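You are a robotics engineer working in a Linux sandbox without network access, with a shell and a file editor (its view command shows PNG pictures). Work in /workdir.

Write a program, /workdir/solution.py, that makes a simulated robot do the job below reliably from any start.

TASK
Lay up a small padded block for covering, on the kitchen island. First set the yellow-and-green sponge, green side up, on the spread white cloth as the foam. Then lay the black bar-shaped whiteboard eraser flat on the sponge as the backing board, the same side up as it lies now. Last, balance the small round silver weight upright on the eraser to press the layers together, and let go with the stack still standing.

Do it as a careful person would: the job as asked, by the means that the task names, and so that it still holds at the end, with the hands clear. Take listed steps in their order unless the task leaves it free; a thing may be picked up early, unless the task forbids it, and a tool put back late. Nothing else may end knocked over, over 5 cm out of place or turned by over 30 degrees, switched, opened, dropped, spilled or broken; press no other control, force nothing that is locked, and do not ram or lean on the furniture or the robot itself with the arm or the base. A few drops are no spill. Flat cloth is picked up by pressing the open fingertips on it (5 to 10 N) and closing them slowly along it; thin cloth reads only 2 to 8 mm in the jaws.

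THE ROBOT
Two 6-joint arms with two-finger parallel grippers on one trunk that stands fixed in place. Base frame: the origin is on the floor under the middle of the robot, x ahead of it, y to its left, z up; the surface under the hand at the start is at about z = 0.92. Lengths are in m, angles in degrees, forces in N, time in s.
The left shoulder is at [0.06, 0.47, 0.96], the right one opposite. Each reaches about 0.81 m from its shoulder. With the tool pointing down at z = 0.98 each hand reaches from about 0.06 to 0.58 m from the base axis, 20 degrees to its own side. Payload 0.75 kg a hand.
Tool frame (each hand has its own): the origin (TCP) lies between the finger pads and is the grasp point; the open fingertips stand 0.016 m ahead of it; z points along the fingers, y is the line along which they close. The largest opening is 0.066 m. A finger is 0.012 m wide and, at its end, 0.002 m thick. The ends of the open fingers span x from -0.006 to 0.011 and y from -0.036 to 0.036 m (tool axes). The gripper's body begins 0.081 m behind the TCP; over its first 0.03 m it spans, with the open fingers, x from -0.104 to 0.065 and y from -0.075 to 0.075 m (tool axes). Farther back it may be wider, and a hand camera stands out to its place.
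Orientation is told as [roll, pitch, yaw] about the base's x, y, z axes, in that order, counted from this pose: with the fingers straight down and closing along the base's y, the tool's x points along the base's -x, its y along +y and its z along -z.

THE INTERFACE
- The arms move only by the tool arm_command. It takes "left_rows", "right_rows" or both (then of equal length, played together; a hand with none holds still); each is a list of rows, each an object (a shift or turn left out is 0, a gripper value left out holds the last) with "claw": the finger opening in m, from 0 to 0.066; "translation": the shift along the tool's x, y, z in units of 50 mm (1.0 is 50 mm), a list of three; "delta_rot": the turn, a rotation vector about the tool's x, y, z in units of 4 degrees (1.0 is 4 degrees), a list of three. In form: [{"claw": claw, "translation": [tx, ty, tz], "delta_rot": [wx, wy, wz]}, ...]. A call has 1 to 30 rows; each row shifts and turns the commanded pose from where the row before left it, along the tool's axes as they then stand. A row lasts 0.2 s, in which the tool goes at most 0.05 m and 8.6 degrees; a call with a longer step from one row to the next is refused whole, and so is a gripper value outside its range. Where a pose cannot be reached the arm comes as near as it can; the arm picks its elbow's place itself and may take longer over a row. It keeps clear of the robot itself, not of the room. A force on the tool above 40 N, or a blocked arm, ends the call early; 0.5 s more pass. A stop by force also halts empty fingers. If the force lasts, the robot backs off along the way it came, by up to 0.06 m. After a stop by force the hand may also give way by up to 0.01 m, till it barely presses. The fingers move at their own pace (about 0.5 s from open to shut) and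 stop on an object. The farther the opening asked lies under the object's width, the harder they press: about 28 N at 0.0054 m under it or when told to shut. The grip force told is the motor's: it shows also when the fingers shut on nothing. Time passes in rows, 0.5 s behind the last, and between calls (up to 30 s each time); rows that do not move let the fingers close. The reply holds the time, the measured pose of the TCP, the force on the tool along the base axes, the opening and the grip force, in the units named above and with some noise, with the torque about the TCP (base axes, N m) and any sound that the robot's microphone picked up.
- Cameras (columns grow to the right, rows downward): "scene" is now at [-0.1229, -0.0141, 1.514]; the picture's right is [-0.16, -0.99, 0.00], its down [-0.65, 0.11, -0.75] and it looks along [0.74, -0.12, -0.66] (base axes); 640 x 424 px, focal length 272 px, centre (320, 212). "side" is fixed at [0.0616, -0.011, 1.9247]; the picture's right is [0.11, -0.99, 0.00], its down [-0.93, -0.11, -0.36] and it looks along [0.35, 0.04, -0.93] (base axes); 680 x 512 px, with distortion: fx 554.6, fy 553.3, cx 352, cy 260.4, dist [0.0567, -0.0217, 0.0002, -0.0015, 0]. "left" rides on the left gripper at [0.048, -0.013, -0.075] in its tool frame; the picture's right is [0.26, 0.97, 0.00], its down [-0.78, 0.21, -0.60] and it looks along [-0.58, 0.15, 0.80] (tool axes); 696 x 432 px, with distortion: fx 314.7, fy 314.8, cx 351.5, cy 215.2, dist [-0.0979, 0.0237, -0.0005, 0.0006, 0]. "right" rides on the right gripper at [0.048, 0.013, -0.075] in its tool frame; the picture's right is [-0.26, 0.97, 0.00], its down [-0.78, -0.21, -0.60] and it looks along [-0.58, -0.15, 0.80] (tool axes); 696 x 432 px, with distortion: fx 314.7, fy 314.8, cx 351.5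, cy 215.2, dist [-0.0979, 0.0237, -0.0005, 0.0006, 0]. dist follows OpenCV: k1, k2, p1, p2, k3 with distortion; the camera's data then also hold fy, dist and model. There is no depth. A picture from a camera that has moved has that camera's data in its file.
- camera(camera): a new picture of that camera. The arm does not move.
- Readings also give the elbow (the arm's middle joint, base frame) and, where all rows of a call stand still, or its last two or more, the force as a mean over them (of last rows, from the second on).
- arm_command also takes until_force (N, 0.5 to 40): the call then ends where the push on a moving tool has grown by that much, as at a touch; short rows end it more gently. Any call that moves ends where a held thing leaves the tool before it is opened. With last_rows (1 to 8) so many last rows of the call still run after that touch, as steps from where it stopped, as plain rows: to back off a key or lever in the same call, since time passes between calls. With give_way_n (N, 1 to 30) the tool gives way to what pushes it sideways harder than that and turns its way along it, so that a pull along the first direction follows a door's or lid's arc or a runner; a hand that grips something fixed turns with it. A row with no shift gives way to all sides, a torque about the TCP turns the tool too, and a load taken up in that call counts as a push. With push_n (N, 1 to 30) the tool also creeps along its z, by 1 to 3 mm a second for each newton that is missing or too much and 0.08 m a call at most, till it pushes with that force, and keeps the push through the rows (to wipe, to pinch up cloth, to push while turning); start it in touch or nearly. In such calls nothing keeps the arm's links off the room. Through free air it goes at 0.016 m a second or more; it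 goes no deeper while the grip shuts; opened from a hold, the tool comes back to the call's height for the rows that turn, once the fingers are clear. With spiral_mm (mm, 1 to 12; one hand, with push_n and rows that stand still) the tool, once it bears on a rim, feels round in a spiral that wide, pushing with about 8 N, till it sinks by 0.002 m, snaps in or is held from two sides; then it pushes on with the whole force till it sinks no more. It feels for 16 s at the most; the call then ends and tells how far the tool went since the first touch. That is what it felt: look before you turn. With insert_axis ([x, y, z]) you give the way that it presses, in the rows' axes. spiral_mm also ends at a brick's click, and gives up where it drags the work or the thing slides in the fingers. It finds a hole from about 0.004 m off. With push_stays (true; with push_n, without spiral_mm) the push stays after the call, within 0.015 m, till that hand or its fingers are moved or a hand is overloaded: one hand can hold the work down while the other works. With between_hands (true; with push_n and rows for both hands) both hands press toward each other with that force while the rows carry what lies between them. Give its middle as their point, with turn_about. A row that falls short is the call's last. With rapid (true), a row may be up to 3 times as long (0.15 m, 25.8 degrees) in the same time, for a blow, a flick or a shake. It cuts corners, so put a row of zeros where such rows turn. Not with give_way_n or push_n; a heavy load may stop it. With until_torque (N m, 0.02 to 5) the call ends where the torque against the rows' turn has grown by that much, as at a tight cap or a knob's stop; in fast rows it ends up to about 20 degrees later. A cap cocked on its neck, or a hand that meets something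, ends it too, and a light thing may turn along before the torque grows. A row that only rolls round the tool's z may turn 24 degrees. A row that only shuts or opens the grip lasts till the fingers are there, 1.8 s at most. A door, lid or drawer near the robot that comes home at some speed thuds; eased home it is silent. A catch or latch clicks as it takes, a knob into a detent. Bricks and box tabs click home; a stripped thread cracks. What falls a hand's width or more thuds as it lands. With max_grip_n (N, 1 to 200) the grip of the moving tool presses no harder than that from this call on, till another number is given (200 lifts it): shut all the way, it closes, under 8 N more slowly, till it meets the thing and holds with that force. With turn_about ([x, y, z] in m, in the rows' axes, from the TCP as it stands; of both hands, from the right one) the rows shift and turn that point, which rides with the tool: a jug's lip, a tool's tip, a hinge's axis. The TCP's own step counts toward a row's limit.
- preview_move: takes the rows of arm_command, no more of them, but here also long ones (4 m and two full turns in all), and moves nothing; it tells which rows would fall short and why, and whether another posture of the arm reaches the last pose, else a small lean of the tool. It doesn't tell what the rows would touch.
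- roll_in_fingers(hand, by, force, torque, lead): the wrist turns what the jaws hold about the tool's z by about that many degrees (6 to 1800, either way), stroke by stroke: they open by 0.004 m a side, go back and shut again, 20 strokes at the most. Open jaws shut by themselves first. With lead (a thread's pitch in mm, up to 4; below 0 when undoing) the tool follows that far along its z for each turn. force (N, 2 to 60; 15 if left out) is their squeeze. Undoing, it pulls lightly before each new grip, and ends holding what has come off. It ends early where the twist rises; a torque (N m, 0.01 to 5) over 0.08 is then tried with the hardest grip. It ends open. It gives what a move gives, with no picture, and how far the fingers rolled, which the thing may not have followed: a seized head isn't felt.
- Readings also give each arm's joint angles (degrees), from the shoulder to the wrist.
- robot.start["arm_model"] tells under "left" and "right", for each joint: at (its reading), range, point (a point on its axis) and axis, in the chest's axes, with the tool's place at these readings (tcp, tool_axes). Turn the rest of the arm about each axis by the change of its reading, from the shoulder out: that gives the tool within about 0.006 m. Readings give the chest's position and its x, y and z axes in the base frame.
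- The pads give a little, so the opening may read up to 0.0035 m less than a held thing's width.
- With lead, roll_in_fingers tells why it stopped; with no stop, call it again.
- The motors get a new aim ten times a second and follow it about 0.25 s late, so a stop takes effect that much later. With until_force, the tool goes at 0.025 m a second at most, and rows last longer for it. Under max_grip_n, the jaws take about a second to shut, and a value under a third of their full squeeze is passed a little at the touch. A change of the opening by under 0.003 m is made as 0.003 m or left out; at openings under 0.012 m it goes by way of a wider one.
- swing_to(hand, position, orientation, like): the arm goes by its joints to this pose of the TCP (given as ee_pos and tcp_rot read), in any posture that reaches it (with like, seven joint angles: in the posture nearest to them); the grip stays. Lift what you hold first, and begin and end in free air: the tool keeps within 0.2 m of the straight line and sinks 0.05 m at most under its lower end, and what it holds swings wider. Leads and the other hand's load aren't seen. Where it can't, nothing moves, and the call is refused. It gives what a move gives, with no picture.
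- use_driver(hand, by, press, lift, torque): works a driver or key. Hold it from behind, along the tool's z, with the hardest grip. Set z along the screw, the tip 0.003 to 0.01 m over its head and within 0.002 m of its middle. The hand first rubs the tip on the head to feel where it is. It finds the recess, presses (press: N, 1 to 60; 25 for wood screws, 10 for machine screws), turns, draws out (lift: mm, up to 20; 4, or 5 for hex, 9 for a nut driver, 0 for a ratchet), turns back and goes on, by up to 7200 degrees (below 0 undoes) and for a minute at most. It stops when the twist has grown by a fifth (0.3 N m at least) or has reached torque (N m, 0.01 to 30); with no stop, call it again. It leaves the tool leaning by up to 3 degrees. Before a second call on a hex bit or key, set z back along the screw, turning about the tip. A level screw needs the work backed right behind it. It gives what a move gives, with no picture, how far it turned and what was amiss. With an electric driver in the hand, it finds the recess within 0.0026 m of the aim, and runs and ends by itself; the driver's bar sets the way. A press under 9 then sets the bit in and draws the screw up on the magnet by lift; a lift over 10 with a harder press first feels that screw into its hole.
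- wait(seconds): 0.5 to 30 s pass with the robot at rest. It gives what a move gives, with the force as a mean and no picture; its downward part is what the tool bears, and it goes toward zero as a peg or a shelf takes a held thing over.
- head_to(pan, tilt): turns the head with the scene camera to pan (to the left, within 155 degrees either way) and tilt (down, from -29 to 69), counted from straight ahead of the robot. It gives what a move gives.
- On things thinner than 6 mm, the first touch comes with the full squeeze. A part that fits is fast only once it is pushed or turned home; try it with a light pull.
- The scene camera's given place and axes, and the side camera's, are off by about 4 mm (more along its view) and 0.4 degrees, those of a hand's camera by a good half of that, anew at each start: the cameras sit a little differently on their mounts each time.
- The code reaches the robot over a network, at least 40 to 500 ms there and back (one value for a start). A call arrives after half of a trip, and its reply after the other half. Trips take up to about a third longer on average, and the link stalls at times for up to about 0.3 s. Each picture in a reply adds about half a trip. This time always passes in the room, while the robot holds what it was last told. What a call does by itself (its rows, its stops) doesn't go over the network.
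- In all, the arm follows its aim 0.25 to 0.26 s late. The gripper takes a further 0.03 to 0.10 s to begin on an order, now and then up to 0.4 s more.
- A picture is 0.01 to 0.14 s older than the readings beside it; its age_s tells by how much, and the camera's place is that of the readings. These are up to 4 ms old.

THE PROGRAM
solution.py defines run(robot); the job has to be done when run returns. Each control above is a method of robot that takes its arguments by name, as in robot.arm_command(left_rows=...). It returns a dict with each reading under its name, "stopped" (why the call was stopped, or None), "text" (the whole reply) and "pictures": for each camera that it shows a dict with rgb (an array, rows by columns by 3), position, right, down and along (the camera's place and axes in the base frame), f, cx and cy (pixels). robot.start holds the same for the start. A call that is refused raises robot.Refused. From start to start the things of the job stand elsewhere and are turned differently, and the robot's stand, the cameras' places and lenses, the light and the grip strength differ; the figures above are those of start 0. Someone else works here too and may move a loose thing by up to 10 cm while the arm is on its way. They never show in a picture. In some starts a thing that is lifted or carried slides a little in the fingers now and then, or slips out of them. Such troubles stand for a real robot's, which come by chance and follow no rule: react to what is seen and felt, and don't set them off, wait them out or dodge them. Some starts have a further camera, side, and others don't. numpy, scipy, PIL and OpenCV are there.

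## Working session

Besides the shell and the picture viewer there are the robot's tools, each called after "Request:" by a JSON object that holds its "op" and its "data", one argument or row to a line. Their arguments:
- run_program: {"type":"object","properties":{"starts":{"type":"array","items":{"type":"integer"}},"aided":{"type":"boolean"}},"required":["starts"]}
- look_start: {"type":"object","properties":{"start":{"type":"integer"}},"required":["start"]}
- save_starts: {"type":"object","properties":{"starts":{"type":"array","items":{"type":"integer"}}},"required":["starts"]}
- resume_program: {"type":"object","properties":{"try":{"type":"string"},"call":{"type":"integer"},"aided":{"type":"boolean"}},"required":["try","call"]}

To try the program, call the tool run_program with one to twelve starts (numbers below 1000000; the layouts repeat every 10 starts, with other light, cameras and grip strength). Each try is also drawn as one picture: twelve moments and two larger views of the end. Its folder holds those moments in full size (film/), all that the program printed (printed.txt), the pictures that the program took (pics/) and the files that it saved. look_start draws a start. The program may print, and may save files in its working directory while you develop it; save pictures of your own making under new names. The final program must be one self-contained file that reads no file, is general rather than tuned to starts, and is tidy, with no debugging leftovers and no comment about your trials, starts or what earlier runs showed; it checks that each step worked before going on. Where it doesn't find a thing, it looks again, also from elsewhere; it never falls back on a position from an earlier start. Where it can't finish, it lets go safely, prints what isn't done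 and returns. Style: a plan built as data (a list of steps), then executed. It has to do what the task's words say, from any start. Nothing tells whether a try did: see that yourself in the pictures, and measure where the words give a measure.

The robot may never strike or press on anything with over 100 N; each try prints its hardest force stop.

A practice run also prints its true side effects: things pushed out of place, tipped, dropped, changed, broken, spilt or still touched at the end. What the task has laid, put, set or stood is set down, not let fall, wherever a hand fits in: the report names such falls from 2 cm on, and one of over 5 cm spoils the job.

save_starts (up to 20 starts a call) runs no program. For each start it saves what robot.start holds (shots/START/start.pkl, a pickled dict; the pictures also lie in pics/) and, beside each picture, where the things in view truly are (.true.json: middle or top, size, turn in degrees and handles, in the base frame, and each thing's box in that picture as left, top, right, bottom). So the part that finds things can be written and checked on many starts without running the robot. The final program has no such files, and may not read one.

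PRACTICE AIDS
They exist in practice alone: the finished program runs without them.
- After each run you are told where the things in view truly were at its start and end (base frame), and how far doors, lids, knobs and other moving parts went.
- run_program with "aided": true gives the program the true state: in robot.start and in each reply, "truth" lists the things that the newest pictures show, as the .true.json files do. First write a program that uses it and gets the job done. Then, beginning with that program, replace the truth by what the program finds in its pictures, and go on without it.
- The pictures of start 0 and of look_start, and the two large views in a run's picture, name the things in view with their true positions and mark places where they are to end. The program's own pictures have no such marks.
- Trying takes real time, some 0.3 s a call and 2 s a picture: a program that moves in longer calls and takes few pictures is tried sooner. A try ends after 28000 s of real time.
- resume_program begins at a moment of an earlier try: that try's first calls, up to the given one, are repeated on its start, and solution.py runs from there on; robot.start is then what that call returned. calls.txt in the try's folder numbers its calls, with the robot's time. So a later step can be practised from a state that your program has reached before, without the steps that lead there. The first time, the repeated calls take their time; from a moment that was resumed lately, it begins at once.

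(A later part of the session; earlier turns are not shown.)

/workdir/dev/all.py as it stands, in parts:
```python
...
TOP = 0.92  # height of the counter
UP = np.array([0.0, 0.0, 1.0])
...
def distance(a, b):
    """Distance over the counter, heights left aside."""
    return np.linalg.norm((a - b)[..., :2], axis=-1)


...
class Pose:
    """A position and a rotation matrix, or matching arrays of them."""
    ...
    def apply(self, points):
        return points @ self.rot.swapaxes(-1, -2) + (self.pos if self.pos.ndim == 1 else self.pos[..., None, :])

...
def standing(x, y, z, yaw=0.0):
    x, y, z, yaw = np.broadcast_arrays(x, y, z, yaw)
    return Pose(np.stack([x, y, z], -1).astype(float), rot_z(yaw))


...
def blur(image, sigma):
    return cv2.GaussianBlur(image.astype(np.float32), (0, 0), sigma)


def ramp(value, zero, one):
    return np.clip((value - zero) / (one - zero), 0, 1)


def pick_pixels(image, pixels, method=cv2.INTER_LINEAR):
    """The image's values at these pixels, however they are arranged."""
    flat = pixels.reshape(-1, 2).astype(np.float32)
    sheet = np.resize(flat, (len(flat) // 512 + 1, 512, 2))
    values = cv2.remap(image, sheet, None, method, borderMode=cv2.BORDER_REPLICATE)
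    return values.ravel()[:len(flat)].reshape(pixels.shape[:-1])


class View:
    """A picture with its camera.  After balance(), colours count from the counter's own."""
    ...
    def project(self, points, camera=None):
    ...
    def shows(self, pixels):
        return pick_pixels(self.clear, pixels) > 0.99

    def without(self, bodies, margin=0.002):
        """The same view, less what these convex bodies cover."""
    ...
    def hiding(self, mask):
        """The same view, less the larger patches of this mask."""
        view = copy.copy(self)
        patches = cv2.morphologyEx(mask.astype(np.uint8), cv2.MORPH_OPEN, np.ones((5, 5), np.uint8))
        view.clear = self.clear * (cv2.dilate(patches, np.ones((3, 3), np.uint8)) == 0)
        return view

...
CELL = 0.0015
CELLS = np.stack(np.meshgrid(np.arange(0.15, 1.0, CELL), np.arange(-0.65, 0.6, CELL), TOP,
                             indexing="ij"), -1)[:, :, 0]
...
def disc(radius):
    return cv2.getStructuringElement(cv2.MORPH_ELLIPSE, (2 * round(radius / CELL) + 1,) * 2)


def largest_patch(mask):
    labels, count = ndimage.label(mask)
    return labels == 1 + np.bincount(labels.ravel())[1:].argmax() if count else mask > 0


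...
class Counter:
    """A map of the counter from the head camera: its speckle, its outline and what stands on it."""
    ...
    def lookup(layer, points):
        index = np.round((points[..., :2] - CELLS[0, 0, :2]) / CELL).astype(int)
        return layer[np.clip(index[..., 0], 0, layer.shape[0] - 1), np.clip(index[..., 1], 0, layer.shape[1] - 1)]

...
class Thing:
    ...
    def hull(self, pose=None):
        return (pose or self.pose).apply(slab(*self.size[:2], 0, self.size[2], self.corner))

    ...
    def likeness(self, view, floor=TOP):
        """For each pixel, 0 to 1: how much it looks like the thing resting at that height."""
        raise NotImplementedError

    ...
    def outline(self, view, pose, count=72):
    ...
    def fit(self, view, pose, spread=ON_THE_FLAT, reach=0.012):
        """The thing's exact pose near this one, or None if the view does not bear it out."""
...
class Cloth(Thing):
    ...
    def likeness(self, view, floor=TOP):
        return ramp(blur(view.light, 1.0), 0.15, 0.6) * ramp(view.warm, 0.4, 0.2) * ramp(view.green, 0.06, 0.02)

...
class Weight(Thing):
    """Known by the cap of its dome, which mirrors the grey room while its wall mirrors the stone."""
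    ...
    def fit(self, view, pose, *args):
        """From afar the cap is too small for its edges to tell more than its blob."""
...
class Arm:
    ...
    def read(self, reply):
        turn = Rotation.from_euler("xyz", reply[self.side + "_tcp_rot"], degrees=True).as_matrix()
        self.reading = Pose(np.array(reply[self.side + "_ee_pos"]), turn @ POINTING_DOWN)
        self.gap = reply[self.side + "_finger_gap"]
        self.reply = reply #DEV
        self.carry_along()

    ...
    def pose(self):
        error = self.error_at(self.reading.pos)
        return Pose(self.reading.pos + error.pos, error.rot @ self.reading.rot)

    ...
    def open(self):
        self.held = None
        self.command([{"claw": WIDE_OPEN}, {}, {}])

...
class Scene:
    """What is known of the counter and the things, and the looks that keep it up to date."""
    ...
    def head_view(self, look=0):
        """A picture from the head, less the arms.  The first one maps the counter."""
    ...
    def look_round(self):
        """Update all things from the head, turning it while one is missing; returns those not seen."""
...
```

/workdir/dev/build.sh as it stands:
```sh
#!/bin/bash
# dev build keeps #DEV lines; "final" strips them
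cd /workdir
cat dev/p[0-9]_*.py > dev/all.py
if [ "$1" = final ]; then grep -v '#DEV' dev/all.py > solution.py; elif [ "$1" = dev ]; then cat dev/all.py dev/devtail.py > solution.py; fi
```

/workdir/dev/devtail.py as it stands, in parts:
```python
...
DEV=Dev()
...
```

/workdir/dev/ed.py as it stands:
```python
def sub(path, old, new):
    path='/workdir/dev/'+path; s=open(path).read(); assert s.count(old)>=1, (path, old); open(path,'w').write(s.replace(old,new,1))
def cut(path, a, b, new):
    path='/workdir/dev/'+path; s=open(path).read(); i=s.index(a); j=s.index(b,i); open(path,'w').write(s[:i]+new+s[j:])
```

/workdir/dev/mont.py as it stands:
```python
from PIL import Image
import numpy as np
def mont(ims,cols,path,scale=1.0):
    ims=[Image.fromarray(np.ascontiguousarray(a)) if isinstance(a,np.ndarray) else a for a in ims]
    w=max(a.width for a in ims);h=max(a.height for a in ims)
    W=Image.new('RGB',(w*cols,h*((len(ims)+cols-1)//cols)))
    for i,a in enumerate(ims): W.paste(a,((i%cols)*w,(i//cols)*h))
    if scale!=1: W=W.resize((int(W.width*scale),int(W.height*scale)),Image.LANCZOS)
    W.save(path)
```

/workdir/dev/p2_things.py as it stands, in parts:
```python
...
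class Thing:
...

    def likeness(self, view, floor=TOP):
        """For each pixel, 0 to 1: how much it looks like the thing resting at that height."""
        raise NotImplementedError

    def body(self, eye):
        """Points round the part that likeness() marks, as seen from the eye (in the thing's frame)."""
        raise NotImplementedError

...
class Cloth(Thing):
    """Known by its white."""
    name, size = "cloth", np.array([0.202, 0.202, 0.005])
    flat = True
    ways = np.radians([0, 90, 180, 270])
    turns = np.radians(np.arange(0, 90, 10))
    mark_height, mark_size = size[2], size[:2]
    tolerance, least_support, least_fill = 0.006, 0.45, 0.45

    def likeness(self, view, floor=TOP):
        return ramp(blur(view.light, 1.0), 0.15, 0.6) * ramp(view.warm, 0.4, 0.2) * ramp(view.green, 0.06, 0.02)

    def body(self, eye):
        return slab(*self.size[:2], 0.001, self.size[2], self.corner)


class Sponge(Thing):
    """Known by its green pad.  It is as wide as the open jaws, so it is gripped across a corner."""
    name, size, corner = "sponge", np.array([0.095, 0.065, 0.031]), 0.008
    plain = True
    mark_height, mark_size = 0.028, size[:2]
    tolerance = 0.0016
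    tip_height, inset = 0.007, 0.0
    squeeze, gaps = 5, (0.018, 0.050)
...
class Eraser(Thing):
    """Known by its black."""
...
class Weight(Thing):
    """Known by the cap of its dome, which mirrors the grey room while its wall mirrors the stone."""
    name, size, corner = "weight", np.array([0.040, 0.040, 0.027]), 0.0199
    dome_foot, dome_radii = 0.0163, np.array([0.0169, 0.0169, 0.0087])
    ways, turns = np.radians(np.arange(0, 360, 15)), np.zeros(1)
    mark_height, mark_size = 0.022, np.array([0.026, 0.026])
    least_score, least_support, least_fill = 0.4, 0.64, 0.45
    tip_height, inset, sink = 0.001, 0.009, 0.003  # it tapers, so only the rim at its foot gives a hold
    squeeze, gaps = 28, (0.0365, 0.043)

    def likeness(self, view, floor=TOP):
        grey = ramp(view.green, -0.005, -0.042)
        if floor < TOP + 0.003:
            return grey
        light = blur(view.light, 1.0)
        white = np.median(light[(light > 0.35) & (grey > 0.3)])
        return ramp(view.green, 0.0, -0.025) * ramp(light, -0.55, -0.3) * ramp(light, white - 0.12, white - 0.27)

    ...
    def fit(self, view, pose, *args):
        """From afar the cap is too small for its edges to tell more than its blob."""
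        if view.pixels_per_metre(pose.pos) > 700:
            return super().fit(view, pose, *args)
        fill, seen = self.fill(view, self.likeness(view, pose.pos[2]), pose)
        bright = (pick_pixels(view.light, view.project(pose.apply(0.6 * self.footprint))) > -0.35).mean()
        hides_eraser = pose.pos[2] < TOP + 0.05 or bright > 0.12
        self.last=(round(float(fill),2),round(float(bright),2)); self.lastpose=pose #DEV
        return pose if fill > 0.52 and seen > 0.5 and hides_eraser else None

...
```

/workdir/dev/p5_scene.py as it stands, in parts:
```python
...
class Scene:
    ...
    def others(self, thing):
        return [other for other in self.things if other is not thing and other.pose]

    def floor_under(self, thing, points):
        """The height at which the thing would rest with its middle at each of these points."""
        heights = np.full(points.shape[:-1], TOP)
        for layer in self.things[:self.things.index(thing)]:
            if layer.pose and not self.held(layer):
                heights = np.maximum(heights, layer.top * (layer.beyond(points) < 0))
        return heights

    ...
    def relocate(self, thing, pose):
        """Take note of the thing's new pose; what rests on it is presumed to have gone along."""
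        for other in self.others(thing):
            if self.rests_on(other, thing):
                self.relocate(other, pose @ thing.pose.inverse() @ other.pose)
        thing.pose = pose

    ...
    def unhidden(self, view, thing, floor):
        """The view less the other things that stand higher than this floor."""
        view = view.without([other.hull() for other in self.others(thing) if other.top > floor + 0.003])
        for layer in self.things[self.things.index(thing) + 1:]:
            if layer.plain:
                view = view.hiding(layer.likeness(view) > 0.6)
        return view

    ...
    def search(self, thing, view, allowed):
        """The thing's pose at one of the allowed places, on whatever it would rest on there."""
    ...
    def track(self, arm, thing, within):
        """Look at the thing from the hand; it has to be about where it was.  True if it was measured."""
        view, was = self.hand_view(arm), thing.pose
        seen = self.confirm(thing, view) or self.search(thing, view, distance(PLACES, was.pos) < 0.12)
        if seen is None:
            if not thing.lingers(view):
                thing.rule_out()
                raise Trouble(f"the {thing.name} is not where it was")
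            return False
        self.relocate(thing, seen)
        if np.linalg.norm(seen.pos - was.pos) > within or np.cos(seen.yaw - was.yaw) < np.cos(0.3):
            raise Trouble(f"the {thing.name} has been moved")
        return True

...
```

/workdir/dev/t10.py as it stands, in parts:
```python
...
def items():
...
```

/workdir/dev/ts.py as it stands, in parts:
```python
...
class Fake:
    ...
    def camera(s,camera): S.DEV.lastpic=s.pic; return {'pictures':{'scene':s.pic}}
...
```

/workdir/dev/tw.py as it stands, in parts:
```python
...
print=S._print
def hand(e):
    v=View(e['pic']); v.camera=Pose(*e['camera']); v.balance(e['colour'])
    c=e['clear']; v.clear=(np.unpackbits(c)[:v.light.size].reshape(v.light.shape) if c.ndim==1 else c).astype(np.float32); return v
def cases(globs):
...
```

View /workdir/pics/m0.png

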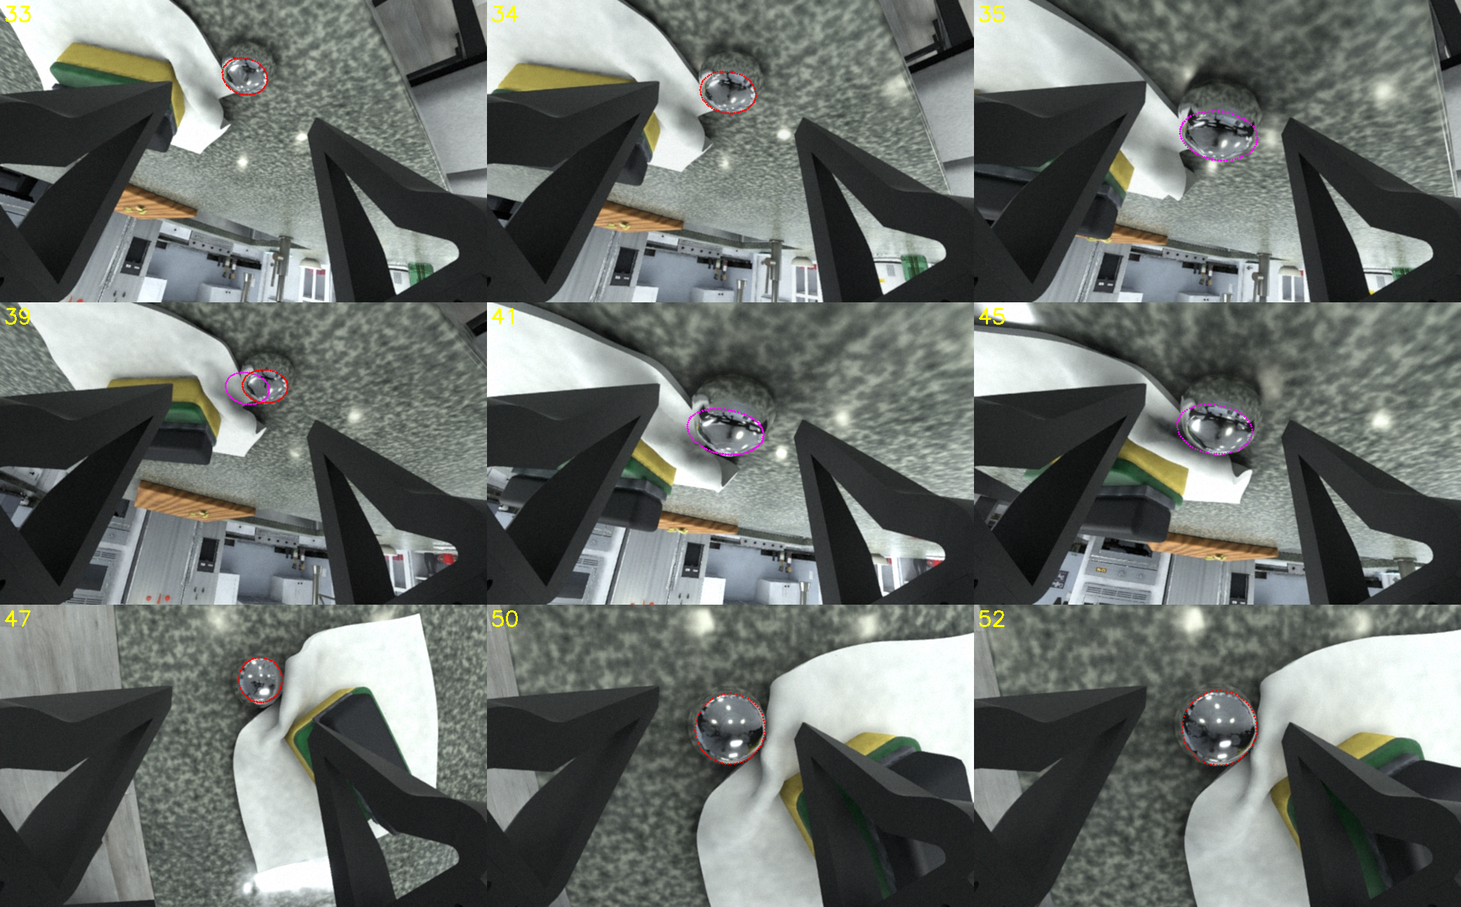

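```bash
cd /workdir && cat > dev/tc.py <<'E'
from tw import *
def oncloth(globs):
    for run in sorted(sum([glob.glob('/workdir/runs/'+g) for g in globs],[])):
        log=pickle.load(open(run+'/log.pkl','rb')); off=None
        for e in log:
            t=e['truth'].get('napkin weight')
            if not t or e['side']=='head' or e.get('held') or abs(t['foot_top_z'][0]-0.924)>0.002: continue
            p=standing(*t['centre'][:2],0.925)
            if np.linalg.norm(p.pos-e['tool'][0])>0.13: continue
            yield run[-11:],e,p
if __name__=='__main__':
    W=Weight(); ims=[]
    for run,e,p in oncloth(['022_start5','028_*']):
        v=hand(e); v=v.without([T().hull(Pose(*e['things'][T.name])) for T in (Sponge,Eraser)])
        q=W.fit(v,p); print(run,e['n'],W.last,(W.lastpose.pos-p.pos)[:2]*1000)
        u=v.project(p.pos+0.015*UP).astype(int)
        def crop(a): return np.pad(a,((100,100),(100,100),(0,0)))[u[1]+100-70:u[1]+170,u[0]+100-75:u[0]+175]
        a=e['pic']['rgb'].copy()
        for x in v.project(W.lastpose.apply(W.outline(v,W.lastpose)[0])): cv2.circle(a,tuple(x.round().astype(int)),0,(255,0,0),-1)
        ims.append(np.hstack([crop(a),crop(np.dstack([(W.likeness(v,0.925)*v.clear*255).astype(np.uint8)]*3))]))
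    mont(ims[:40],5,'/workdir/pics/m0.png',1.0)
E
dev/build.sh dev; cd dev; python tc.py
```

```text
/022_start5 35 (0.74, 0.82, 1.0) [-3.   0.1]
/022_start5 36 (0.69, 0.74, 1.0) [-3.5  0. ]
/022_start5 37 (0.65, 0.59, 0.89) [-0.9 -1. ]
/022_start5 38 (0.67, 0.56, 1.0) [-3.9  1.1]
/022_start5 39 (0.76, 0.6, 0.96) [-2.1 -0.2]
/022_start5 41 (0.76, 0.85, 0.56) [-2.3  0.9]
/022_start5 42 (0.85, 0.68, 0.48) [-2.6  1.3]
/022_start5 55 (0.69, 0.84, 0.56) [-2.4  1.1]
/022_start5 56 (0.71, 0.75, 0.43) [-2.7  1.1]
/022_start5 70 (0.76, 0.77, 0.76) [-4.3  2.2]
/022_start5 71 (0.76, 0.66, 0.47) [-2.2  1.1]
/022_start5 84 (0.67, 0.82, 0.88) [-3.2  0. ]
/022_start5 85 (0.58, 0.75, 0.77) [-4.   0.7]
/022_start5 99 (0.64, 0.89, 0.66) [-3.2  0.5]
/022_start5 100 (0.74, 0.79, 0.45) [-4.1 -1. ]
/022_start5 115 (0.62, 0.89, 0.59) [-3.6  0.9]
/022_start5 116 (0.69, 0.79, 0.4) [-4.8 -0.6]
028_start36 36 (0.68, 0.49, 1.0) [-7.2 -4.4]
028_start36 37 (0.81, 0.8, 1.0) [-7.3 -4.4]
028_start36 39 (0.83, 0.89, 1.0) [-7.5 -4.9]
028_start36 40 (0.83, 0.85, 1.0) [-7.2 -4.9]
028_start36 41 (0.5, 0.74, 1.0) [-5.4 -0.6]
028_start38 50 (0.69, 0.48, 1.0) [6.2 2.6]
028_start38 51 (0.64, 0.73, 1.0) [4.9 3.3]
028_start38 53 (0.75, 0.8, 1.0) [4.6 3.1]
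028_start38 54 (0.76, 0.69, 1.0) [4.5 3. ]
028_start38 55 (0.69, 0.58, 1.0) [4.2 2.4]
```

View /workdir/pics/m0.png

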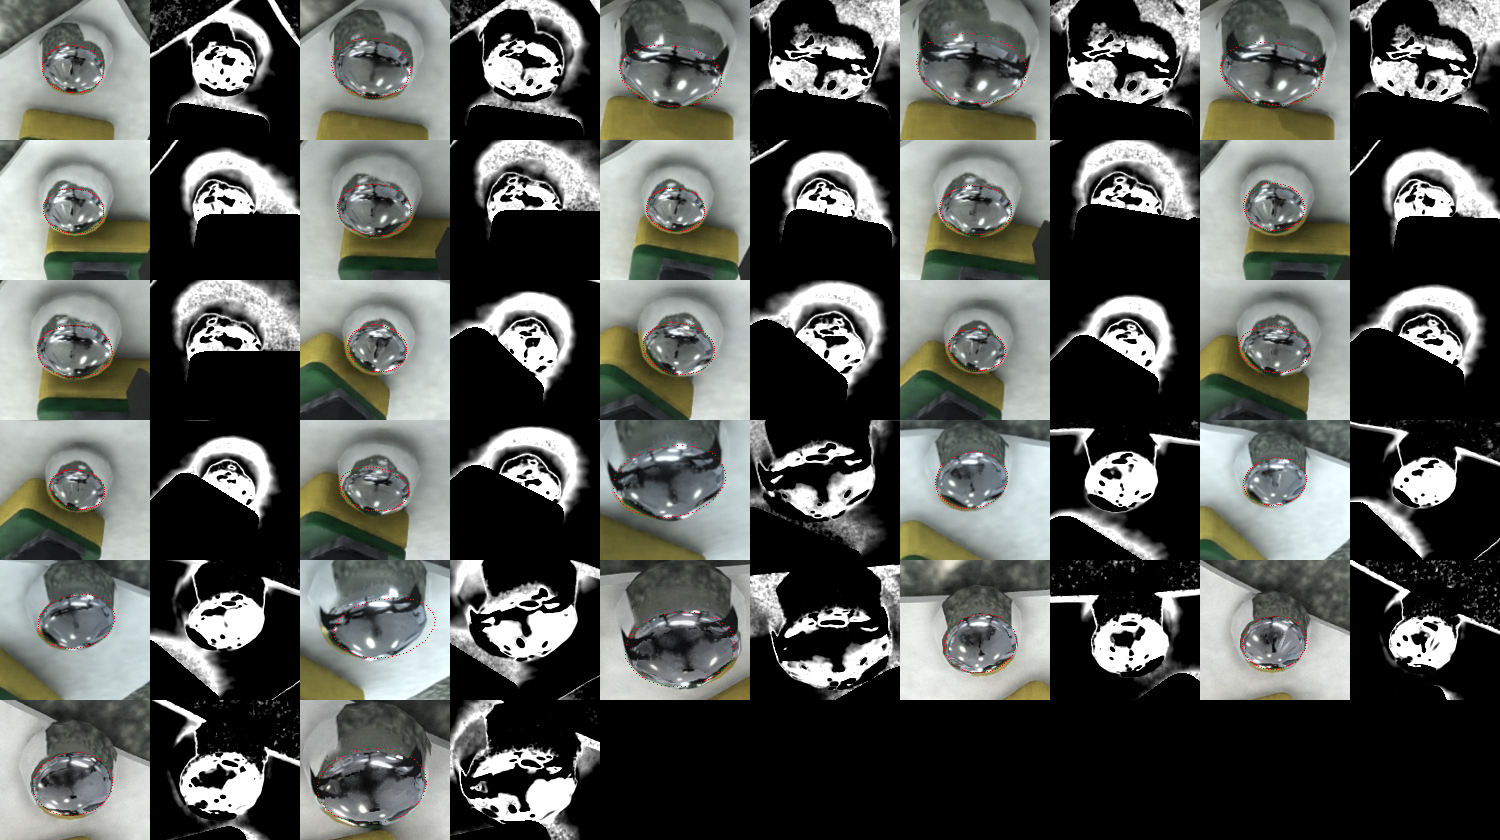

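```bash
cd /workdir/dev && cat > tc2.py <<'E'
from tc import *
W=Weight()
for run,e,p in list(oncloth(['022_start5','028_*']))[::2]:
    v=hand(e); q=W.fit(v,p); q=W.lastpose
    rim=W.outline(v,q)[0]; ins=np.concatenate([rim.mean(0)+k*(rim-rim.mean(0)) for k in np.linspace(0.1,0.9,9)])
    l=blur(v.light,1.0); cap=pick_pixels(l,v.project(q.apply(ins)))
    a=np.linspace(0,6.28,60); ring=q.apply(np.c_[0.024*np.cos(a),0.024*np.sin(a),0*a]); px=v.project(ring)
    d=q.pos-v.camera.pos; near=(ring-q.pos)[:,:2]@d[:2]<0; sh=pick_pixels(l,px[near])
    grey=ramp(v.green,-0.005,-0.042); white=np.median(l[(l>0.35)&(grey>0.3)])
    np.set_printoptions(precision=2)
    print(run,e['n'],'white %.2f'%white,'cap',np.percentile(cap,[10,25,50,75,90]),'shadow',np.percentile(sh,[5,50,95]), 'green cap/sh',np.median(pick_pixels(v.green,v.project(q.apply(ins)))).round(3),np.median(pick_pixels(v.green,px[near])).round(3),'warm',np.median(pick_pixels(v.warm,v.project(q.apply(ins)))).round(3),np.median(pick_pixels(v.warm,px[near])).round(3))
for s in (35,39,31):
    log=pickle.load(open(f'/workdir/runs/028_start{s}/log.pkl','rb')); last=None
    for e in log:
        t=e['truth'].get('napkin weight')
        if t and t!=last and not e.get('held'): print(s,e['n'],t['centre'],t['tilt'],t['foot_top_z'])
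        last=t
E
python tc2.py
```

```text
/022_start5 35 white 0.59 cap [-0.36 -0.11  0.08  0.19  0.32] shadow [-0.53  0.36  0.53] green cap/sh -0.035 -0.029 warm -0.03 -0.016
/022_start5 37 white 0.54 cap [-1.03 -0.53 -0.16  0.04  0.21] shadow [-0.85  0.13  0.25] green cap/sh -0.024 -0.02 warm -0.009 0.0
/022_start5 39 white 0.52 cap [-1.1  -0.61 -0.19  0.02  0.18] shadow [-0.65  0.18  0.26] green cap/sh -0.024 -0.02 warm -0.011 0.001
/022_start5 42 white 0.55 cap [-0.63 -0.28 -0.05  0.1   0.23] shadow [0.27 0.41 0.43] green cap/sh -0.027 -0.027 warm -0.02 -0.017
/022_start5 56 white 0.54 cap [-0.47 -0.26 -0.05  0.07  0.22] shadow [0.3  0.39 0.43] green cap/sh -0.027 -0.028 warm -0.021 -0.019
/022_start5 71 white 0.55 cap [-0.6  -0.26 -0.04  0.1   0.22] shadow [0.25 0.38 0.42] green cap/sh -0.025 -0.025 warm -0.02 -0.016
/022_start5 85 white 0.56 cap [-0.81 -0.38 -0.16  0.    0.17] shadow [0.35 0.42 0.46] green cap/sh -0.031 -0.03 warm -0.033 -0.025
/022_start5 100 white 0.58 cap [-0.34 -0.16 -0.01  0.11  0.23] shadow [0.41 0.49 0.56] green cap/sh -0.034 -0.033 warm -0.029 -0.024
/022_start5 116 white 0.60 cap [-0.26 -0.08  0.03  0.13  0.28] shadow [0.43 0.49 0.57] green cap/sh -0.032 -0.033 warm -0.027 -0.024
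028_start36 37 white 0.61 cap [-0.5  -0.22 -0.01  0.1   0.23] shadow [-0.5  -0.25  0.62] green cap/sh -0.044 -0.002 warm -0.058 -0.015
028_start36 40 white 0.61 cap [-0.35 -0.15  0.01  0.09  0.21] shadow [-0.55 -0.23  0.62] green cap/sh -0.044 -0.003 warm -0.056 -0.015
028_start38 50 white 0.42 cap [-1.57 -1.17 -0.64 -0.25 -0.07] shadow [-0.96 -0.63  0.24] green cap/sh -0.036 -0.005 warm -0.064 -0.016
028_start38 53 white 0.60 cap [-0.76 -0.28  0.1   0.24  0.35] shadow [-0.59 -0.26  0.66] green cap/sh -0.046 -0.01 warm -0.073 -0.018
028_start38 55 white 0.49 cap [-1.38 -0.92 -0.35  0.    0.12] shadow [-0.83 -0.45  0.39] green cap/sh -0.04 0.001 warm -0.052 -0.005
35 1 [0.373, 0.166, 0.933] 0 [0.92, 0.947]
35 54 [0.455, 0.019, 0.936] 9 [0.918, 0.954]
35 55 [0.455, 0.019, 0.936] 9 [0.919, 0.954]
35 64 [0.537, 0.111, 0.996] 1 [0.982, 1.01]
39 1 [0.392, 0.202, 0.933] 0 [0.92, 0.947]
39 42 [0.392, 0.203, 0.933] 0 [0.92, 0.947]
39 51 [0.534, 0.126, 0.996] 1 [0.982, 1.01]
31 1 [0.412, 0.244, 0.933] 0 [0.92, 0.947]
31 69 [0.502, 0.073, 0.937] 11 [0.919, 0.954]
31 79 [0.571, 0.172, 0.996] 1 [0.982, 1.01]
```

```bash
cd /workdir/dev && cat > tw3.py <<'E'
from tw import *
import collections
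W=Weight(); G=collections.defaultdict(list)
for run,e,p in cases(['021_*','022_*','028_*']):
    if e['held'] or p.pos[2]>0.921: continue
    v=hand(e); t=np.array(e['truth']['napkin weight']['centre'])
    v=v.without([T().hull(Pose(*e['things'][T.name])) for T in (Cloth,Sponge,Eraser)])
    q=W.fit(v,p); d=p.pos+0.02*UP-v.camera.pos; f=d*[1,1,0]/np.hypot(*d[:2])
    G[(run,e['side'],tuple(t.round(3)))].append((e['n'],np.linalg.norm(d)*1000,np.degrees(np.arctan2(-d[2],np.hypot(*d[:2]))),(W.lastpose.pos-t)@f*1000,np.cross(f,W.lastpose.pos-t)[2]*1000,W.last[0]))
for k,g in G.items():
    if len(g)<3: continue
    a=np.array(g); a[:,3:5]-=a[a[:,1].argmax(),3:5]
    print(k[0],k[1][0],' | '.join('d%.0f e%.0f %+.1f %+.1f s%.2f'%tuple(r[1:]) for r in a[np.argsort(-a[:,1])][:5]))
E
python tw3.py
```

```text
021_start0 l d166 e39 +0.0 +0.0 s0.83 | d127 e32 +0.2 -0.1 s0.71 | d95 e22 +3.5 +0.6 s0.58
021_start0 r d159 e46 +0.0 +0.0 s0.93 | d125 e41 -0.4 +0.2 s0.90 | d91 e31 -1.2 -0.0 s0.90
021_start1 l d157 e43 +0.0 +0.0 s0.92 | d122 e36 -0.6 -0.3 s0.97 | d90 e26 +0.5 -0.7 s0.92
021_start3 l d151 e50 +0.0 +0.0 s0.95 | d120 e46 +0.4 -0.3 s0.98 | d90 e36 +0.8 -0.7 s1.00
021_start3 r d164 e40 +0.0 +0.0 s0.89 | d123 e36 -0.7 +0.3 s0.90 | d93 e25 -0.3 +0.2 s0.76
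021_start4 l d154 e32 +0.0 +0.0 s0.72 | d120 e28 +0.2 +0.5 s0.72 | d90 e16 +3.4 +0.0 s0.47
021_start4 r d167 e41 +0.0 +0.0 s0.94 | d128 e34 +0.1 +0.1 s0.90 | d97 e26 +0.5 -0.1 s0.89
021_start4 r d163 e40 +0.0 +0.0 s0.93 | d129 e36 -0.2 -0.0 s0.88 | d98 e26 +0.3 -0.0 s0.86
021_start9 l d159 e46 +0.0 +0.0 s0.92 | d124 e41 +0.3 -0.1 s0.90 | d92 e32 +0.5 +0.2 s0.74
022_start2 l d142 e29 +0.0 +0.0 s0.76 | d116 e21 +1.9 -0.5 s0.69 | d90 e5 +1.2 -1.1 s0.47
022_start2 r d169 e39 +0.0 +0.0 s0.96 | d130 e35 -1.1 +0.0 s0.97 | d97 e27 +0.1 +0.1 s0.76
022_start3 l d153 e52 +0.0 +0.0 s1.00 | d119 e45 +0.5 -0.8 s0.97 | d90 e37 +0.6 -1.4 s0.92
022_start3 r d158 e44 +0.0 +0.0 s0.94 | d121 e40 -0.2 +0.0 s0.96 | d90 e30 +0.9 +0.1 s0.85
022_start5 l d158 e45 +0.0 +0.0 s0.85 | d124 e40 -0.2 -0.1 s0.86 | d92 e30 +0.2 +0.2 s0.83
022_start6 l d160 e34 +0.0 +0.0 s0.82 | d124 e29 -0.1 -0.2 s0.81 | d97 e15 +2.2 +0.2 s0.64
022_start6 r d163 e39 +0.0 +0.0 s0.94 | d130 e35 +0.3 +0.4 s0.79 | d96 e24 -0.1 -0.2 s0.85
022_start8 l d152 e51 +0.0 +0.0 s0.94 | d121 e45 +0.2 -0.2 s0.92 | d88 e37 +0.2 -0.6 s0.86
022_start8 r d160 e42 +0.0 +0.0 s0.96 | d122 e36 +0.1 +0.1 s0.86 | d91 e26 -0.1 +0.1 s0.79
022_start9 l d158 e41 +0.0 +0.0 s0.92 | d127 e36 -0.3 -0.4 s0.81 | d94 e27 +0.8 +0.1 s0.74
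28_start31 l d145 e50 +0.0 +0.0 s0.75 | d115 e46 +0.3 +0.5 s0.88 | d83 e36 +0.2 +0.7 s0.94
28_start35 l d157 e47 +0.0 +0.0 s0.90 | d123 e42 -0.6 +0.1 s0.89 | d89 e33 -1.5 +0.8 s0.82
28_start36 l d157 e33 +0.0 +0.0 s0.74 | d125 e29 +1.1 -0.0 s0.79 | d94 e15 +9.4 +0.4 s0.56
28_start36 r d154 e46 +0.0 +0.0 s0.97 | d126 e41 -0.5 -0.1 s0.96 | d90 e33 -0.9 -0.2 s0.90
28_start38 l d154 e49 +0.0 +0.0 s0.94 | d121 e45 +0.3 -0.1 s0.96 | d90 e36 +0.9 -0.5 s0.90
28_start38 r d154 e49 +0.0 +0.0 s0.92 | d120 e47 -0.2 -0.2 s0.96 | d89 e37 -0.7 -0.2 s0.93
28_start39 l d147 e73 +0.0 +0.0 s0.88 | d118 e67 -0.2 -0.1 s0.83 | d87 e58 +0.0 -0.1 s0.82
28_start39 l d155 e46 +0.0 +0.0 s0.88 | d125 e40 -0.3 +0.1 s0.93 | d90 e33 -0.4 +0.4 s0.87
```

```bash
cd /workdir && grep -h -B14 -E '^gap 0.0(2[4-9]|3[0-3])' runs/02[0128]*/dev.txt | grep -E '^gap|^LEG' | grep -E '^gap' | awk '{print $2}' | sort | uniq -c | tr '\n' ' '; cat dev/ts.py
```

```text
      3 0.029       5 0.0291      12 0.0292       3 0.0293       4 0.0294       1 0.0317       1 0.032       1 0.0325       1 0.0329 """offline survey test: fresh (no prior) and sequential, on the head pictures of runs"""
import sys,glob,pickle,time,numpy as np; sys.path.insert(0,'/workdir')
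import solution as S
from solution import *
print=S._print
NAMES={'cloth':'dish cloth','sponge':'sponge','eraser':'whiteboard eraser','weight':'napkin weight'}
class Fake:
    def head_to(s,**k): pass
    def camera(s,camera): S.DEV.lastpic=s.pic; return {'pictures':{'scene':s.pic}}
def survey(pics,fresh=True):
    r=Fake(); sc=Scene(r,[],[Cloth(),Sponge(),Eraser(),Weight()]); sc.HEAD_LOOKS=sc.HEAD_LOOKS[:1]
    for pic,T in pics:
        r.pic=pic; S.DEV.truth=T
        if fresh:
            for t in sc.things: t.pose=None
        t0=time.time(); miss=sc.look_round(); line=''
        for t in sc.things:
            tr=T.get(NAMES[t.name]); 
            if t in miss: line+=f' | {t.name[0]} MISSING {getattr(t,"last","")}'
            elif tr: d=(t.pose.pos+[0,0,t.size[2]/2]-tr['centre'])*1000; line+=f' | {t.name[0]} {d.round().astype(int)} {t.last}'
            else: line+=f' | {t.name[0]} {(t.pose.pos*1000).round()} {t.last}'
        yield line
if __name__=='__main__':
    for run in sorted(sum([glob.glob('/workdir/runs/'+g) for g in sys.argv[2:]],[])):
        log=pickle.load(open(run+'/log.pkl','rb'))
        for l in survey([(e['pic'],e['truth']) for e in log if e['side']=='head'],sys.argv[1]=='fresh'): print(run[-7:],l)
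```

```bash
cd /workdir && grep -E '^gap 0.03[1-3]' runs/0*/dev.txt | cut -c1-60 | head; grep -h 'LEG eraser shift' runs/*/dev.txt | cut -c1-110| head; cd dev; python ts.py fresh '02[128]*' > /tmp/ts_old.txt; python - <<'E'
from ed import *
# --- things
sub('p2_things.py','''    def likeness(self, view, floor=TOP):
        """For each pixel''','''    def bears(self, points):
        """Whether something with its middle at each of these points would rest on it."""
        return self.beyond(points) < 0

    def cut_from(self, view):
        """The view less this thing."""
        return view.without([self.hull()])

    def likeness(self, view, floor=TOP):
        """For each pixel''')
sub('p2_things.py','''    tolerance, least_support, least_fill = 0.006, 0.45, 0.45

''','''    tolerance, least_support, least_fill = 0.006, 0.45, 0.45
    cover = None  # the cells of the counter that it covers; pushed against a thing, it gives way

    def map_cover(self, view):
        pixels, beyond = view.project(CELLS + self.size[2] * UP), self.beyond(CELLS)
        white = np.where(view.shows(pixels), pick_pixels(self.likeness(view), pixels) > 0.4, beyond < 0)
        white = largest_patch(white & (beyond < 0.03))
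        self.cover = cv2.morphologyEx(white.astype(np.uint8), cv2.MORPH_CLOSE, disc(0.06)) > 0

    def bears(self, points):
        return Counter.lookup(self.cover, points)

    def cut_from(self, view):
        return view

''')
sub('p2_things.py','''    def likeness(self, view, floor=TOP):
        return ramp(view.green, 0.04, 0.2)''','''    def cut_from(self, view):
        return view.hiding(view.green > 0.12)

    def likeness(self, view, floor=TOP):
        return ramp(view.green, 0.04, 0.2)''')
cut('p2_things.py','''        grey = ramp(view.green, -0.005, -0.042)''','''    def body(self, eye):
        around''','''        light = blur(view.light, 0.7)
        glint = np.ones((1 + 2 * int(view.focal[0] * 0.002 / max(view.camera.pos[2] - floor, 0.08)),) * 2, np.uint8)
        cap = ramp(cv2.morphologyEx(light, cv2.MORPH_OPEN, glint), self.W0, self.W1)
        if floor > TOP + 0.02:  # the eraser is grey as well, but darker
            cap *= ramp(light, -0.55, -0.3)
        return cap * (ramp(view.green, -0.005, -0.042) if floor < TOP + 0.003 else ramp(view.green, 0.0, -0.025))

    W0, W1 = 0.36, 0.22

''')
sub('p2_things.py','''        """From afar the cap is too small for its edges to tell more than its blob."""
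''','''        """From the side the cap's edges mislead; from afar they tell no more than its blob."""
        eye = view.camera.pos - pose.pos - self.mark_height * UP
        if eye[2] < 0.36 * np.linalg.norm(eye):
            return None
''')
sub('p2_things.py','squeeze, gaps = 28, (0.0365, 0.043)','squeeze, gaps = 28, (0.0365, 0.0398)')
# --- scene
sub('p5_scene.py','layer.top * (layer.beyond(points) < 0)','layer.top * layer.bears(points)')
cut('p5_scene.py','''        view = view.without([other.hull() for other in self.others(thing) if other.top > floor''','''        for layer in self.things[self.things.index(thing) + 1:]:''','''        for other in self.others(thing):
            if other.top > floor + 0.003:
                view = other.cut_from(view)
''')
sub('p5_scene.py','''                        self.relocate(thing, seen)
            if not missing''','''                        self.relocate(thing, seen)
                    if thing.flat:
                        thing.map_cover(view)
            if not missing''')
E
./build.sh dev; python ts.py fresh '02[128]*' > /tmp/ts_new.txt; wc -l /tmp/ts_*.txt; cat > cmp.py <<'E'
import re,sys,numpy as np
def parse(l):
    out=[]
    for part in l.split('|')[1:]:
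        m=re.search(r'\[(.*?)\]',part)
        out.append(None if 'MISSING' in part else np.array(m.group(1).split(),float))
    return out
def bad(v): return v is None or np.abs(v[:2]).max()>13 or abs(v[2])>4.5
A,B=(open(f).read().splitlines() for f in sys.argv[1:3]); na=nb=0
for i,(a,b) in enumerate(zip(A,B)):
    for k,(x,y) in enumerate(zip(parse(a),parse(b))):
        na+=bad(x); nb+=bad(y)
        if bad(y) != bad(x) or (len(sys.argv)>3 and bad(y)): print(i,a[:8],a.split('|')[k+1],'=>',b.split('|')[k+1])
print(na,nb)
E
python cmp.py /tmp/ts_old.txt /tmp/ts_new.txt
```

```text
runs/020_start5/dev.txt:gap 0.0317 3.5
runs/021_start1/dev.txt:gap 0.0329 3.8
runs/021_start4/dev.txt:gap 0.0325 4.4
runs/022_start5/dev.txt:gap 0.032 2.8
LEG eraser shift right cost 1.62 yaw/roll/tilt [18.5  0.   0. ] -> [43.2  0.   0. ] to [330. -60. 920.]
LEG eraser shift right cost 1.62 yaw/roll/tilt [18.5  0.   0. ] -> [43.2  0.   0. ] to [330. -60. 920.]
LEG eraser shift left cost 1.18 yaw/roll/tilt [ 79.7   0.1 -25.1] -> [ 55.8  -0.1 -25.7] to [420.  60. 920.]
LEG eraser shift left cost 1.03 yaw/roll/tilt [ 56.3   0.1 -25.5] -> [ 54.9  -0.1 -22.6] to [420.  60. 920.]
LEG eraser shift right cost 1.61 yaw/roll/tilt [19.5  0.   0. ] -> [43.2  0.   0. ] to [330. -60. 920.]
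LEG eraser shift left cost 1.14 yaw/roll/tilt [  5.   -0.1 -25.7] -> [ -4.2   0.2 -24.8] to [390. -30. 920.]
  180 /tmp/ts_new.txt
  180 /tmp/ts_old.txt
  360 total
33 _start3   s [10 -3 -1] (0.85, 0.97, 1.0)  =>  s [17 -4 -6] (0.88, 0.98, 1.0) 
34 _start3   s [11 -3 -1] (0.86, 0.97, 1.0)  =>  s [17 -4 -6] (0.88, 0.98, 1.0) 
35 _start3   s [10 -5 -1] (0.82, 0.97, 1.0)  =>  s [16 -6 -6] (0.85, 0.98, 1.0) 
36 _start3   s [10 -2 -1] (0.82, 0.96, 1.0)  =>  s [16 -2 -6] (0.83, 0.97, 1.0) 
37 _start3   s [13 -4  0] (0.81, 0.81, 0.4)  =>  s [18 -5 -5] (0.87, 0.82, 0.4) 
37 _start3   e [ 9 -2  0] (0.96, 0.99, 1.0)  =>  e [15 -3 -5] (0.96, 0.99, 1.0) 
38 _start3   s [13 -4  0] (0.92, 0.76, 0.46)  =>  s [18 -4 -5] (0.92, 0.76, 0.47) 
38 _start3   e [ 8 -2  0] (0.97, 0.99, 1.0)  =>  e [14 -3 -5] (0.97, 0.99, 1.0) 
39 _start3   e [ 9 -2  1] (0.82, 0.78, 1.0)  =>  e [14 -3 -3] (0.82, 0.79, 1.0) 
42 _start4   s [-7  2 -1] (0.78, 0.88, 0.65)  =>  s MISSING (0.47, 0.79, 0.87) 
59 _start3   s [12 -2 -2] (1.0, 0.73, 0.77)  =>  s [17 -4 -6] (1.0, 0.73, 0.78) 
73 _start5   s [ 4  3 -1] (0.82, 0.78, 0.29)  =>  s [ 9  4 -6] (0.82, 0.77, 0.3) 
73 _start5   e [ 1  0 -1] (1.0, 0.97, 1.0)  =>  e [ 6  1 -6] (1.0, 0.97, 1.0) 
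73 _start5   w [-20  -4   0] (0.86, 1.0) =>  w [-11  -4  -4] (0.57, 0.95)
74 _start5   s [ 4  3 -1] (0.8, 0.65, 0.37)  =>  s [ 9  4 -6] (0.82, 0.67, 0.36) 
74 _start5   e [ 1  0 -1] (1.0, 0.97, 1.0)  =>  e [ 7  1 -6] (1.0, 0.97, 1.0) 
74 _start5   w [-20  -4   0] (0.8, 1.0) =>  w [-2  2 -4] (0.68, 1.0)
75 _start5   s [ 4  3 -1] (0.8, 0.83, 0.27)  =>  s [ 9  4 -6] (0.82, 0.83, 0.28) 
75 _start5   e [ 0  0 -1] (1.0, 0.97, 1.0)  =>  e [ 6  2 -6] (1.0, 0.97, 1.0) 
75 _start5   w [-20  -4   0] (0.88, 1.0) =>  w [-5 -1 -4] (0.65, 0.95)
78 _start5   s [ 3  3 -1] (0.8, 0.72, 0.32)  =>  s [ 8  5 -6] (0.83, 0.73, 0.32) 
78 _start5   e [ 1  0 -1] (1.0, 0.96, 1.0)  =>  e [ 7  1 -6] (1.0, 0.96, 1.0) 
81 _start5   s [ 3  2 -1] (0.81, 0.8, 0.31)  =>  s [ 8  3 -6] (0.85, 0.8, 0.31) 
81 _start5   e [ 1 -1 -1] (1.0, 0.95, 1.0)  =>  e [ 7  1 -6] (1.0, 0.96, 1.0) 
81 _start5   w [-20  -7   0] (0.84, 1.0) =>  w [-11  -4  -4] (0.63, 0.95)
82 _start5   s [ 3  3 -1] (0.86, 0.79, 0.32)  =>  s [ 9  4 -6] (0.93, 0.78, 0.33) 
82 _start5   e [ 1 -1 -1] (1.0, 0.97, 1.0)  =>  e [ 7  1 -6] (1.0, 0.98, 1.0) 
83 _start5   s [ 3  3 -1] (0.79, 0.83, 0.27)  =>  s [ 9  4 -6] (0.87, 0.84, 0.28) 
83 _start5   e [ 1  0 -1] (1.0, 0.97, 1.0)  =>  e [ 7  1 -6] (1.0, 0.98, 1.0) 
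84 _start5   s [ 3  3 -1] (0.79, 0.7, 0.36)  =>  s [ 9  4 -6] (0.8, 0.69, 0.36) 
84 _start5   e [ 1  0 -1] (1.0, 0.97, 1.0)  =>  e [ 7  1 -6] (1.0, 0.98, 1.0) 
86 _start5   s [ 4  3 -1] (0.8, 0.82, 0.27)  =>  s [ 9  4 -6] (0.83, 0.83, 0.27) 
86 _start5   e [ 1  0 -1] (1.0, 0.96, 1.0)  =>  e [ 7  1 -6] (1.0, 0.97, 1.0) 
86 _start5   w [-14  -1   0] (0.8, 0.95) =>  w [-2  2 -4] (0.69, 0.9)
87 _start5   s [ 4  3 -1] (0.74, 0.66, 0.38)  =>  s [ 9  4 -6] (0.78, 0.68, 0.38) 
87 _start5   e [ 0  0 -1] (1.0, 0.97, 1.0)  =>  e [ 6  1 -6] (1.0, 0.97, 1.0) 
88 _start5   s [ 4  3 -1] (0.84, 0.76, 0.32)  =>  s [ 9  4 -6] (0.88, 0.78, 0.32) 
88 _start5   e [ 0  0 -1] (1.0, 0.97, 1.0)  =>  e [ 6  1 -6] (1.0, 0.97, 1.0) 
93 _start5   s [ 3  3 -1] (0.82, 0.85, 0.27)  =>  s [ 8  4 -6] (0.86, 0.84, 0.28) 
93 _start5   e [ 0  0 -1] (1.0, 0.98, 1.0)  =>  e [ 6  1 -6] (1.0, 0.98, 1.0) 
94 _start5   s [ 2  3 -1] (0.77, 0.75, 0.33)  =>  s [ 8  4 -6] (0.81, 0.75, 0.34) 
94 _start5   e [ 0  0 -1] (1.0, 0.98, 1.0)  =>  e [ 6  1 -6] (1.0, 0.98, 1.0) 
94 _start5   w [-20  -4   0] (0.86, 1.0) =>  w [-8 -1 -4] (0.72, 0.9)
96 _start5   s [ 3  3 -1] (0.82, 0.81, 0.3)  =>  s [ 9  4 -6] (0.84, 0.82, 0.3) 
96 _start5   e [ 1  0 -1] (1.0, 0.96, 1.0)  =>  e [ 7  1 -6] (1.0, 0.96, 1.0) 
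96 _start5   w [-20  -4   0] (0.74, 1.0) =>  w [-2  5 -4] (0.65, 0.9)
101 _start6   w [-12  -6   0] (0.77, 0.35) =>  w [-15  -9   0] (0.66, 0.35)
119 start31   s [-10   4  -2] (0.84, 0.92, 0.29)  =>  s [-4  5 -7] (0.89, 0.93, 0.29) 
121 start31   e MISSING (0.61, 0.8, 0.96)  =>  e [-1  3 -3] (1.0, 0.98, 1.0) 
135 start33   s [ 9 -2 -1] (0.93, 0.98, 0.99)  =>  s [14 -1 -6] (0.93, 0.98, 0.99) 
135 start33   w [53 81  0] (0.84, 0.5) =>  w [-1 -3  0] (0.84, 0.6)
136 start33   w [53 81  0] (0.81, 0.5) =>  w [-1  0  0] (0.8, 0.65)
137 start33   w [-7 -3  5] (0.98, 0.6) =>  w [-1 -3  0] (0.94, 0.6)
173 start39   s [-6  5 -2] (0.87, 0.86, 0.3)  =>  s [ 0  6 -7] (0.93, 0.89, 0.29) 
174 start39   s [-9  2 -2] (0.89, 0.95, 0.54)  =>  s [-2  3 -7] (0.89, 0.96, 0.54) 
171 204
```

```bash
cd /workdir/dev; python - <<'E'
from ed import *
sub('p2_things.py','''        white = largest_patch(white & (beyond < 0.03))
''','''        white = largest_patch(white & (beyond < 0.03) | (beyond < -0.055))
''')
E
./build.sh dev; cat > tcov.py <<'E'
from ts import *
from mont import mont
ims=[]
for run,ns in (('022_start5',(1,34,40)),('028_start33',(32,36,42,46)),('028_start35',(55,)),('028_start31',(69,)),('028_start36',(38,)),('028_start38',(52,)),('021_start4',(20,))):
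    log=pickle.load(open('/workdir/runs/'+run+'/log.pkl','rb')); heads=[e for e in log if e['side']=='head']
    for n in ns:
        e=min(heads,key=lambda e:abs(e['n']-n))
        r=Fake(); sc=Scene(r,[],[Cloth(),Sponge(),Eraser(),Weight()]); sc.HEAD_LOOKS=sc.HEAD_LOOKS[:1]; r.pic=heads[0]['pic']; sc.head_view(); r.pic=e['pic']; S.DEV.truth=e['truth']; sc.look_round()
        v=View(e['pic']); px=v.project(CELLS+0.005*UP); im=np.dstack([pick_pixels(e['pic']['rgb'][...,k].astype(np.float32),px) for k in range(3)]).astype(np.uint8)
        c=sc.things[0]; cov=c.cover; im[cov&~ndimage.binary_erosion(cov)]=(255,0,0); im[np.abs(c.beyond(CELLS))<0.0007]=(0,0,255)
        im[np.abs(distance(CELLS,np.array(e['truth']['napkin weight']['centre']))-0.02)<0.0008]=(255,255,0)
        w=sc.things[3].pose
        if w: im[distance(CELLS,w.pos)<0.003]=(255,0,255); print(run,e['n'],w.pos*1000,e['truth']['napkin weight']['foot_top_z'])
        i,j=((c.pose.pos-CELLS[0,0])[:2]/CELL).astype(int); ims.append(im[i-115:i+115,j-115:j+115][::-1,::-1])
mont(ims,4,'/workdir/pics/m0.png',1.5)
E
python tcov.py; python ts.py fresh '02[128]*' > /tmp/ts_new.txt;python cmp.py /tmp/ts_old.txt /tmp/ts_new.txt
```

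```text
022_start5 1 [369. 166. 920.] [0.92, 0.947]
022_start5 34 [435.  172.  924.9] [0.924, 0.952]
022_start5 40 [444.  145.  924.9] [0.924, 0.951]
028_start33 32 [525.  91. 920.] [0.92, 0.947]
028_start33 36 [576. 175. 920.] [0.92, 0.947]
028_start33 42 [576. 175. 920.] [0.92, 0.947]
028_start33 46 [579. 175. 920.] [0.92, 0.947]
028_start35 56 [447.  10. 920.] [0.919, 0.954]
028_start31 71 [498.  73. 920.] [0.919, 0.954]
028_start36 38 [420. -86. 920.] [0.924, 0.952]
028_start38 52 [ 381.  -146.   924.9] [0.924, 0.952]
021_start4 20 [654. 154. 920.] [0.92, 0.947]
33 _start3   s [10 -3 -1] (0.85, 0.97, 1.0)  =>  s [17 -4 -6] (0.88, 0.98, 1.0) 
34 _start3   s [11 -3 -1] (0.86, 0.97, 1.0)  =>  s [17 -4 -6] (0.88, 0.98, 1.0) 
35 _start3   s [10 -5 -1] (0.82, 0.97, 1.0)  =>  s [16 -6 -6] (0.85, 0.98, 1.0) 
36 _start3   s [10 -2 -1] (0.82, 0.96, 1.0)  =>  s [16 -2 -6] (0.83, 0.97, 1.0) 
37 _start3   s [13 -4  0] (0.81, 0.81, 0.4)  =>  s [18 -5 -5] (0.87, 0.82, 0.4) 
37 _start3   e [ 9 -2  0] (0.96, 0.99, 1.0)  =>  e [15 -3 -5] (0.96, 0.99, 1.0) 
38 _start3   s [13 -4  0] (0.92, 0.76, 0.46)  =>  s [18 -4 -5] (0.92, 0.76, 0.47) 
38 _start3   e [ 8 -2  0] (0.97, 0.99, 1.0)  =>  e [14 -3 -5] (0.97, 0.99, 1.0) 
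39 _start3   e [ 9 -2  1] (0.82, 0.78, 1.0)  =>  e [14 -3 -3] (0.82, 0.79, 1.0) 
81 _start5   w [-20  -7   0] (0.84, 1.0) =>  w [-11  -4  -4] (0.63, 0.95)
86 _start5   w [-14  -1   0] (0.8, 0.95) =>  w [-2  2 -4] (0.69, 0.9)
96 _start5   w [-20  -4   0] (0.74, 1.0) =>  w [-2  5 -4] (0.65, 0.9)
101 _start6   w [-12  -6   0] (0.77, 0.35) =>  w [-15  -9   0] (0.66, 0.35)
121 start31   e MISSING (0.61, 0.8, 0.96)  =>  e [-1  3 -3] (1.0, 0.98, 1.0) 
135 start33   w [53 81  0] (0.84, 0.5) =>  w [-1 -3  0] (0.84, 0.6)
136 start33   w [53 81  0] (0.81, 0.5) =>  w [-1  0  0] (0.8, 0.65)
137 start33   w [-7 -3  5] (0.98, 0.6) =>  w [-1 -3  0] (0.94, 0.6)
174 start39   s [-9  2 -2] (0.89, 0.95, 0.54)  =>  s [-2  3 -7] (0.89, 0.96, 0.54) 
171 175
```

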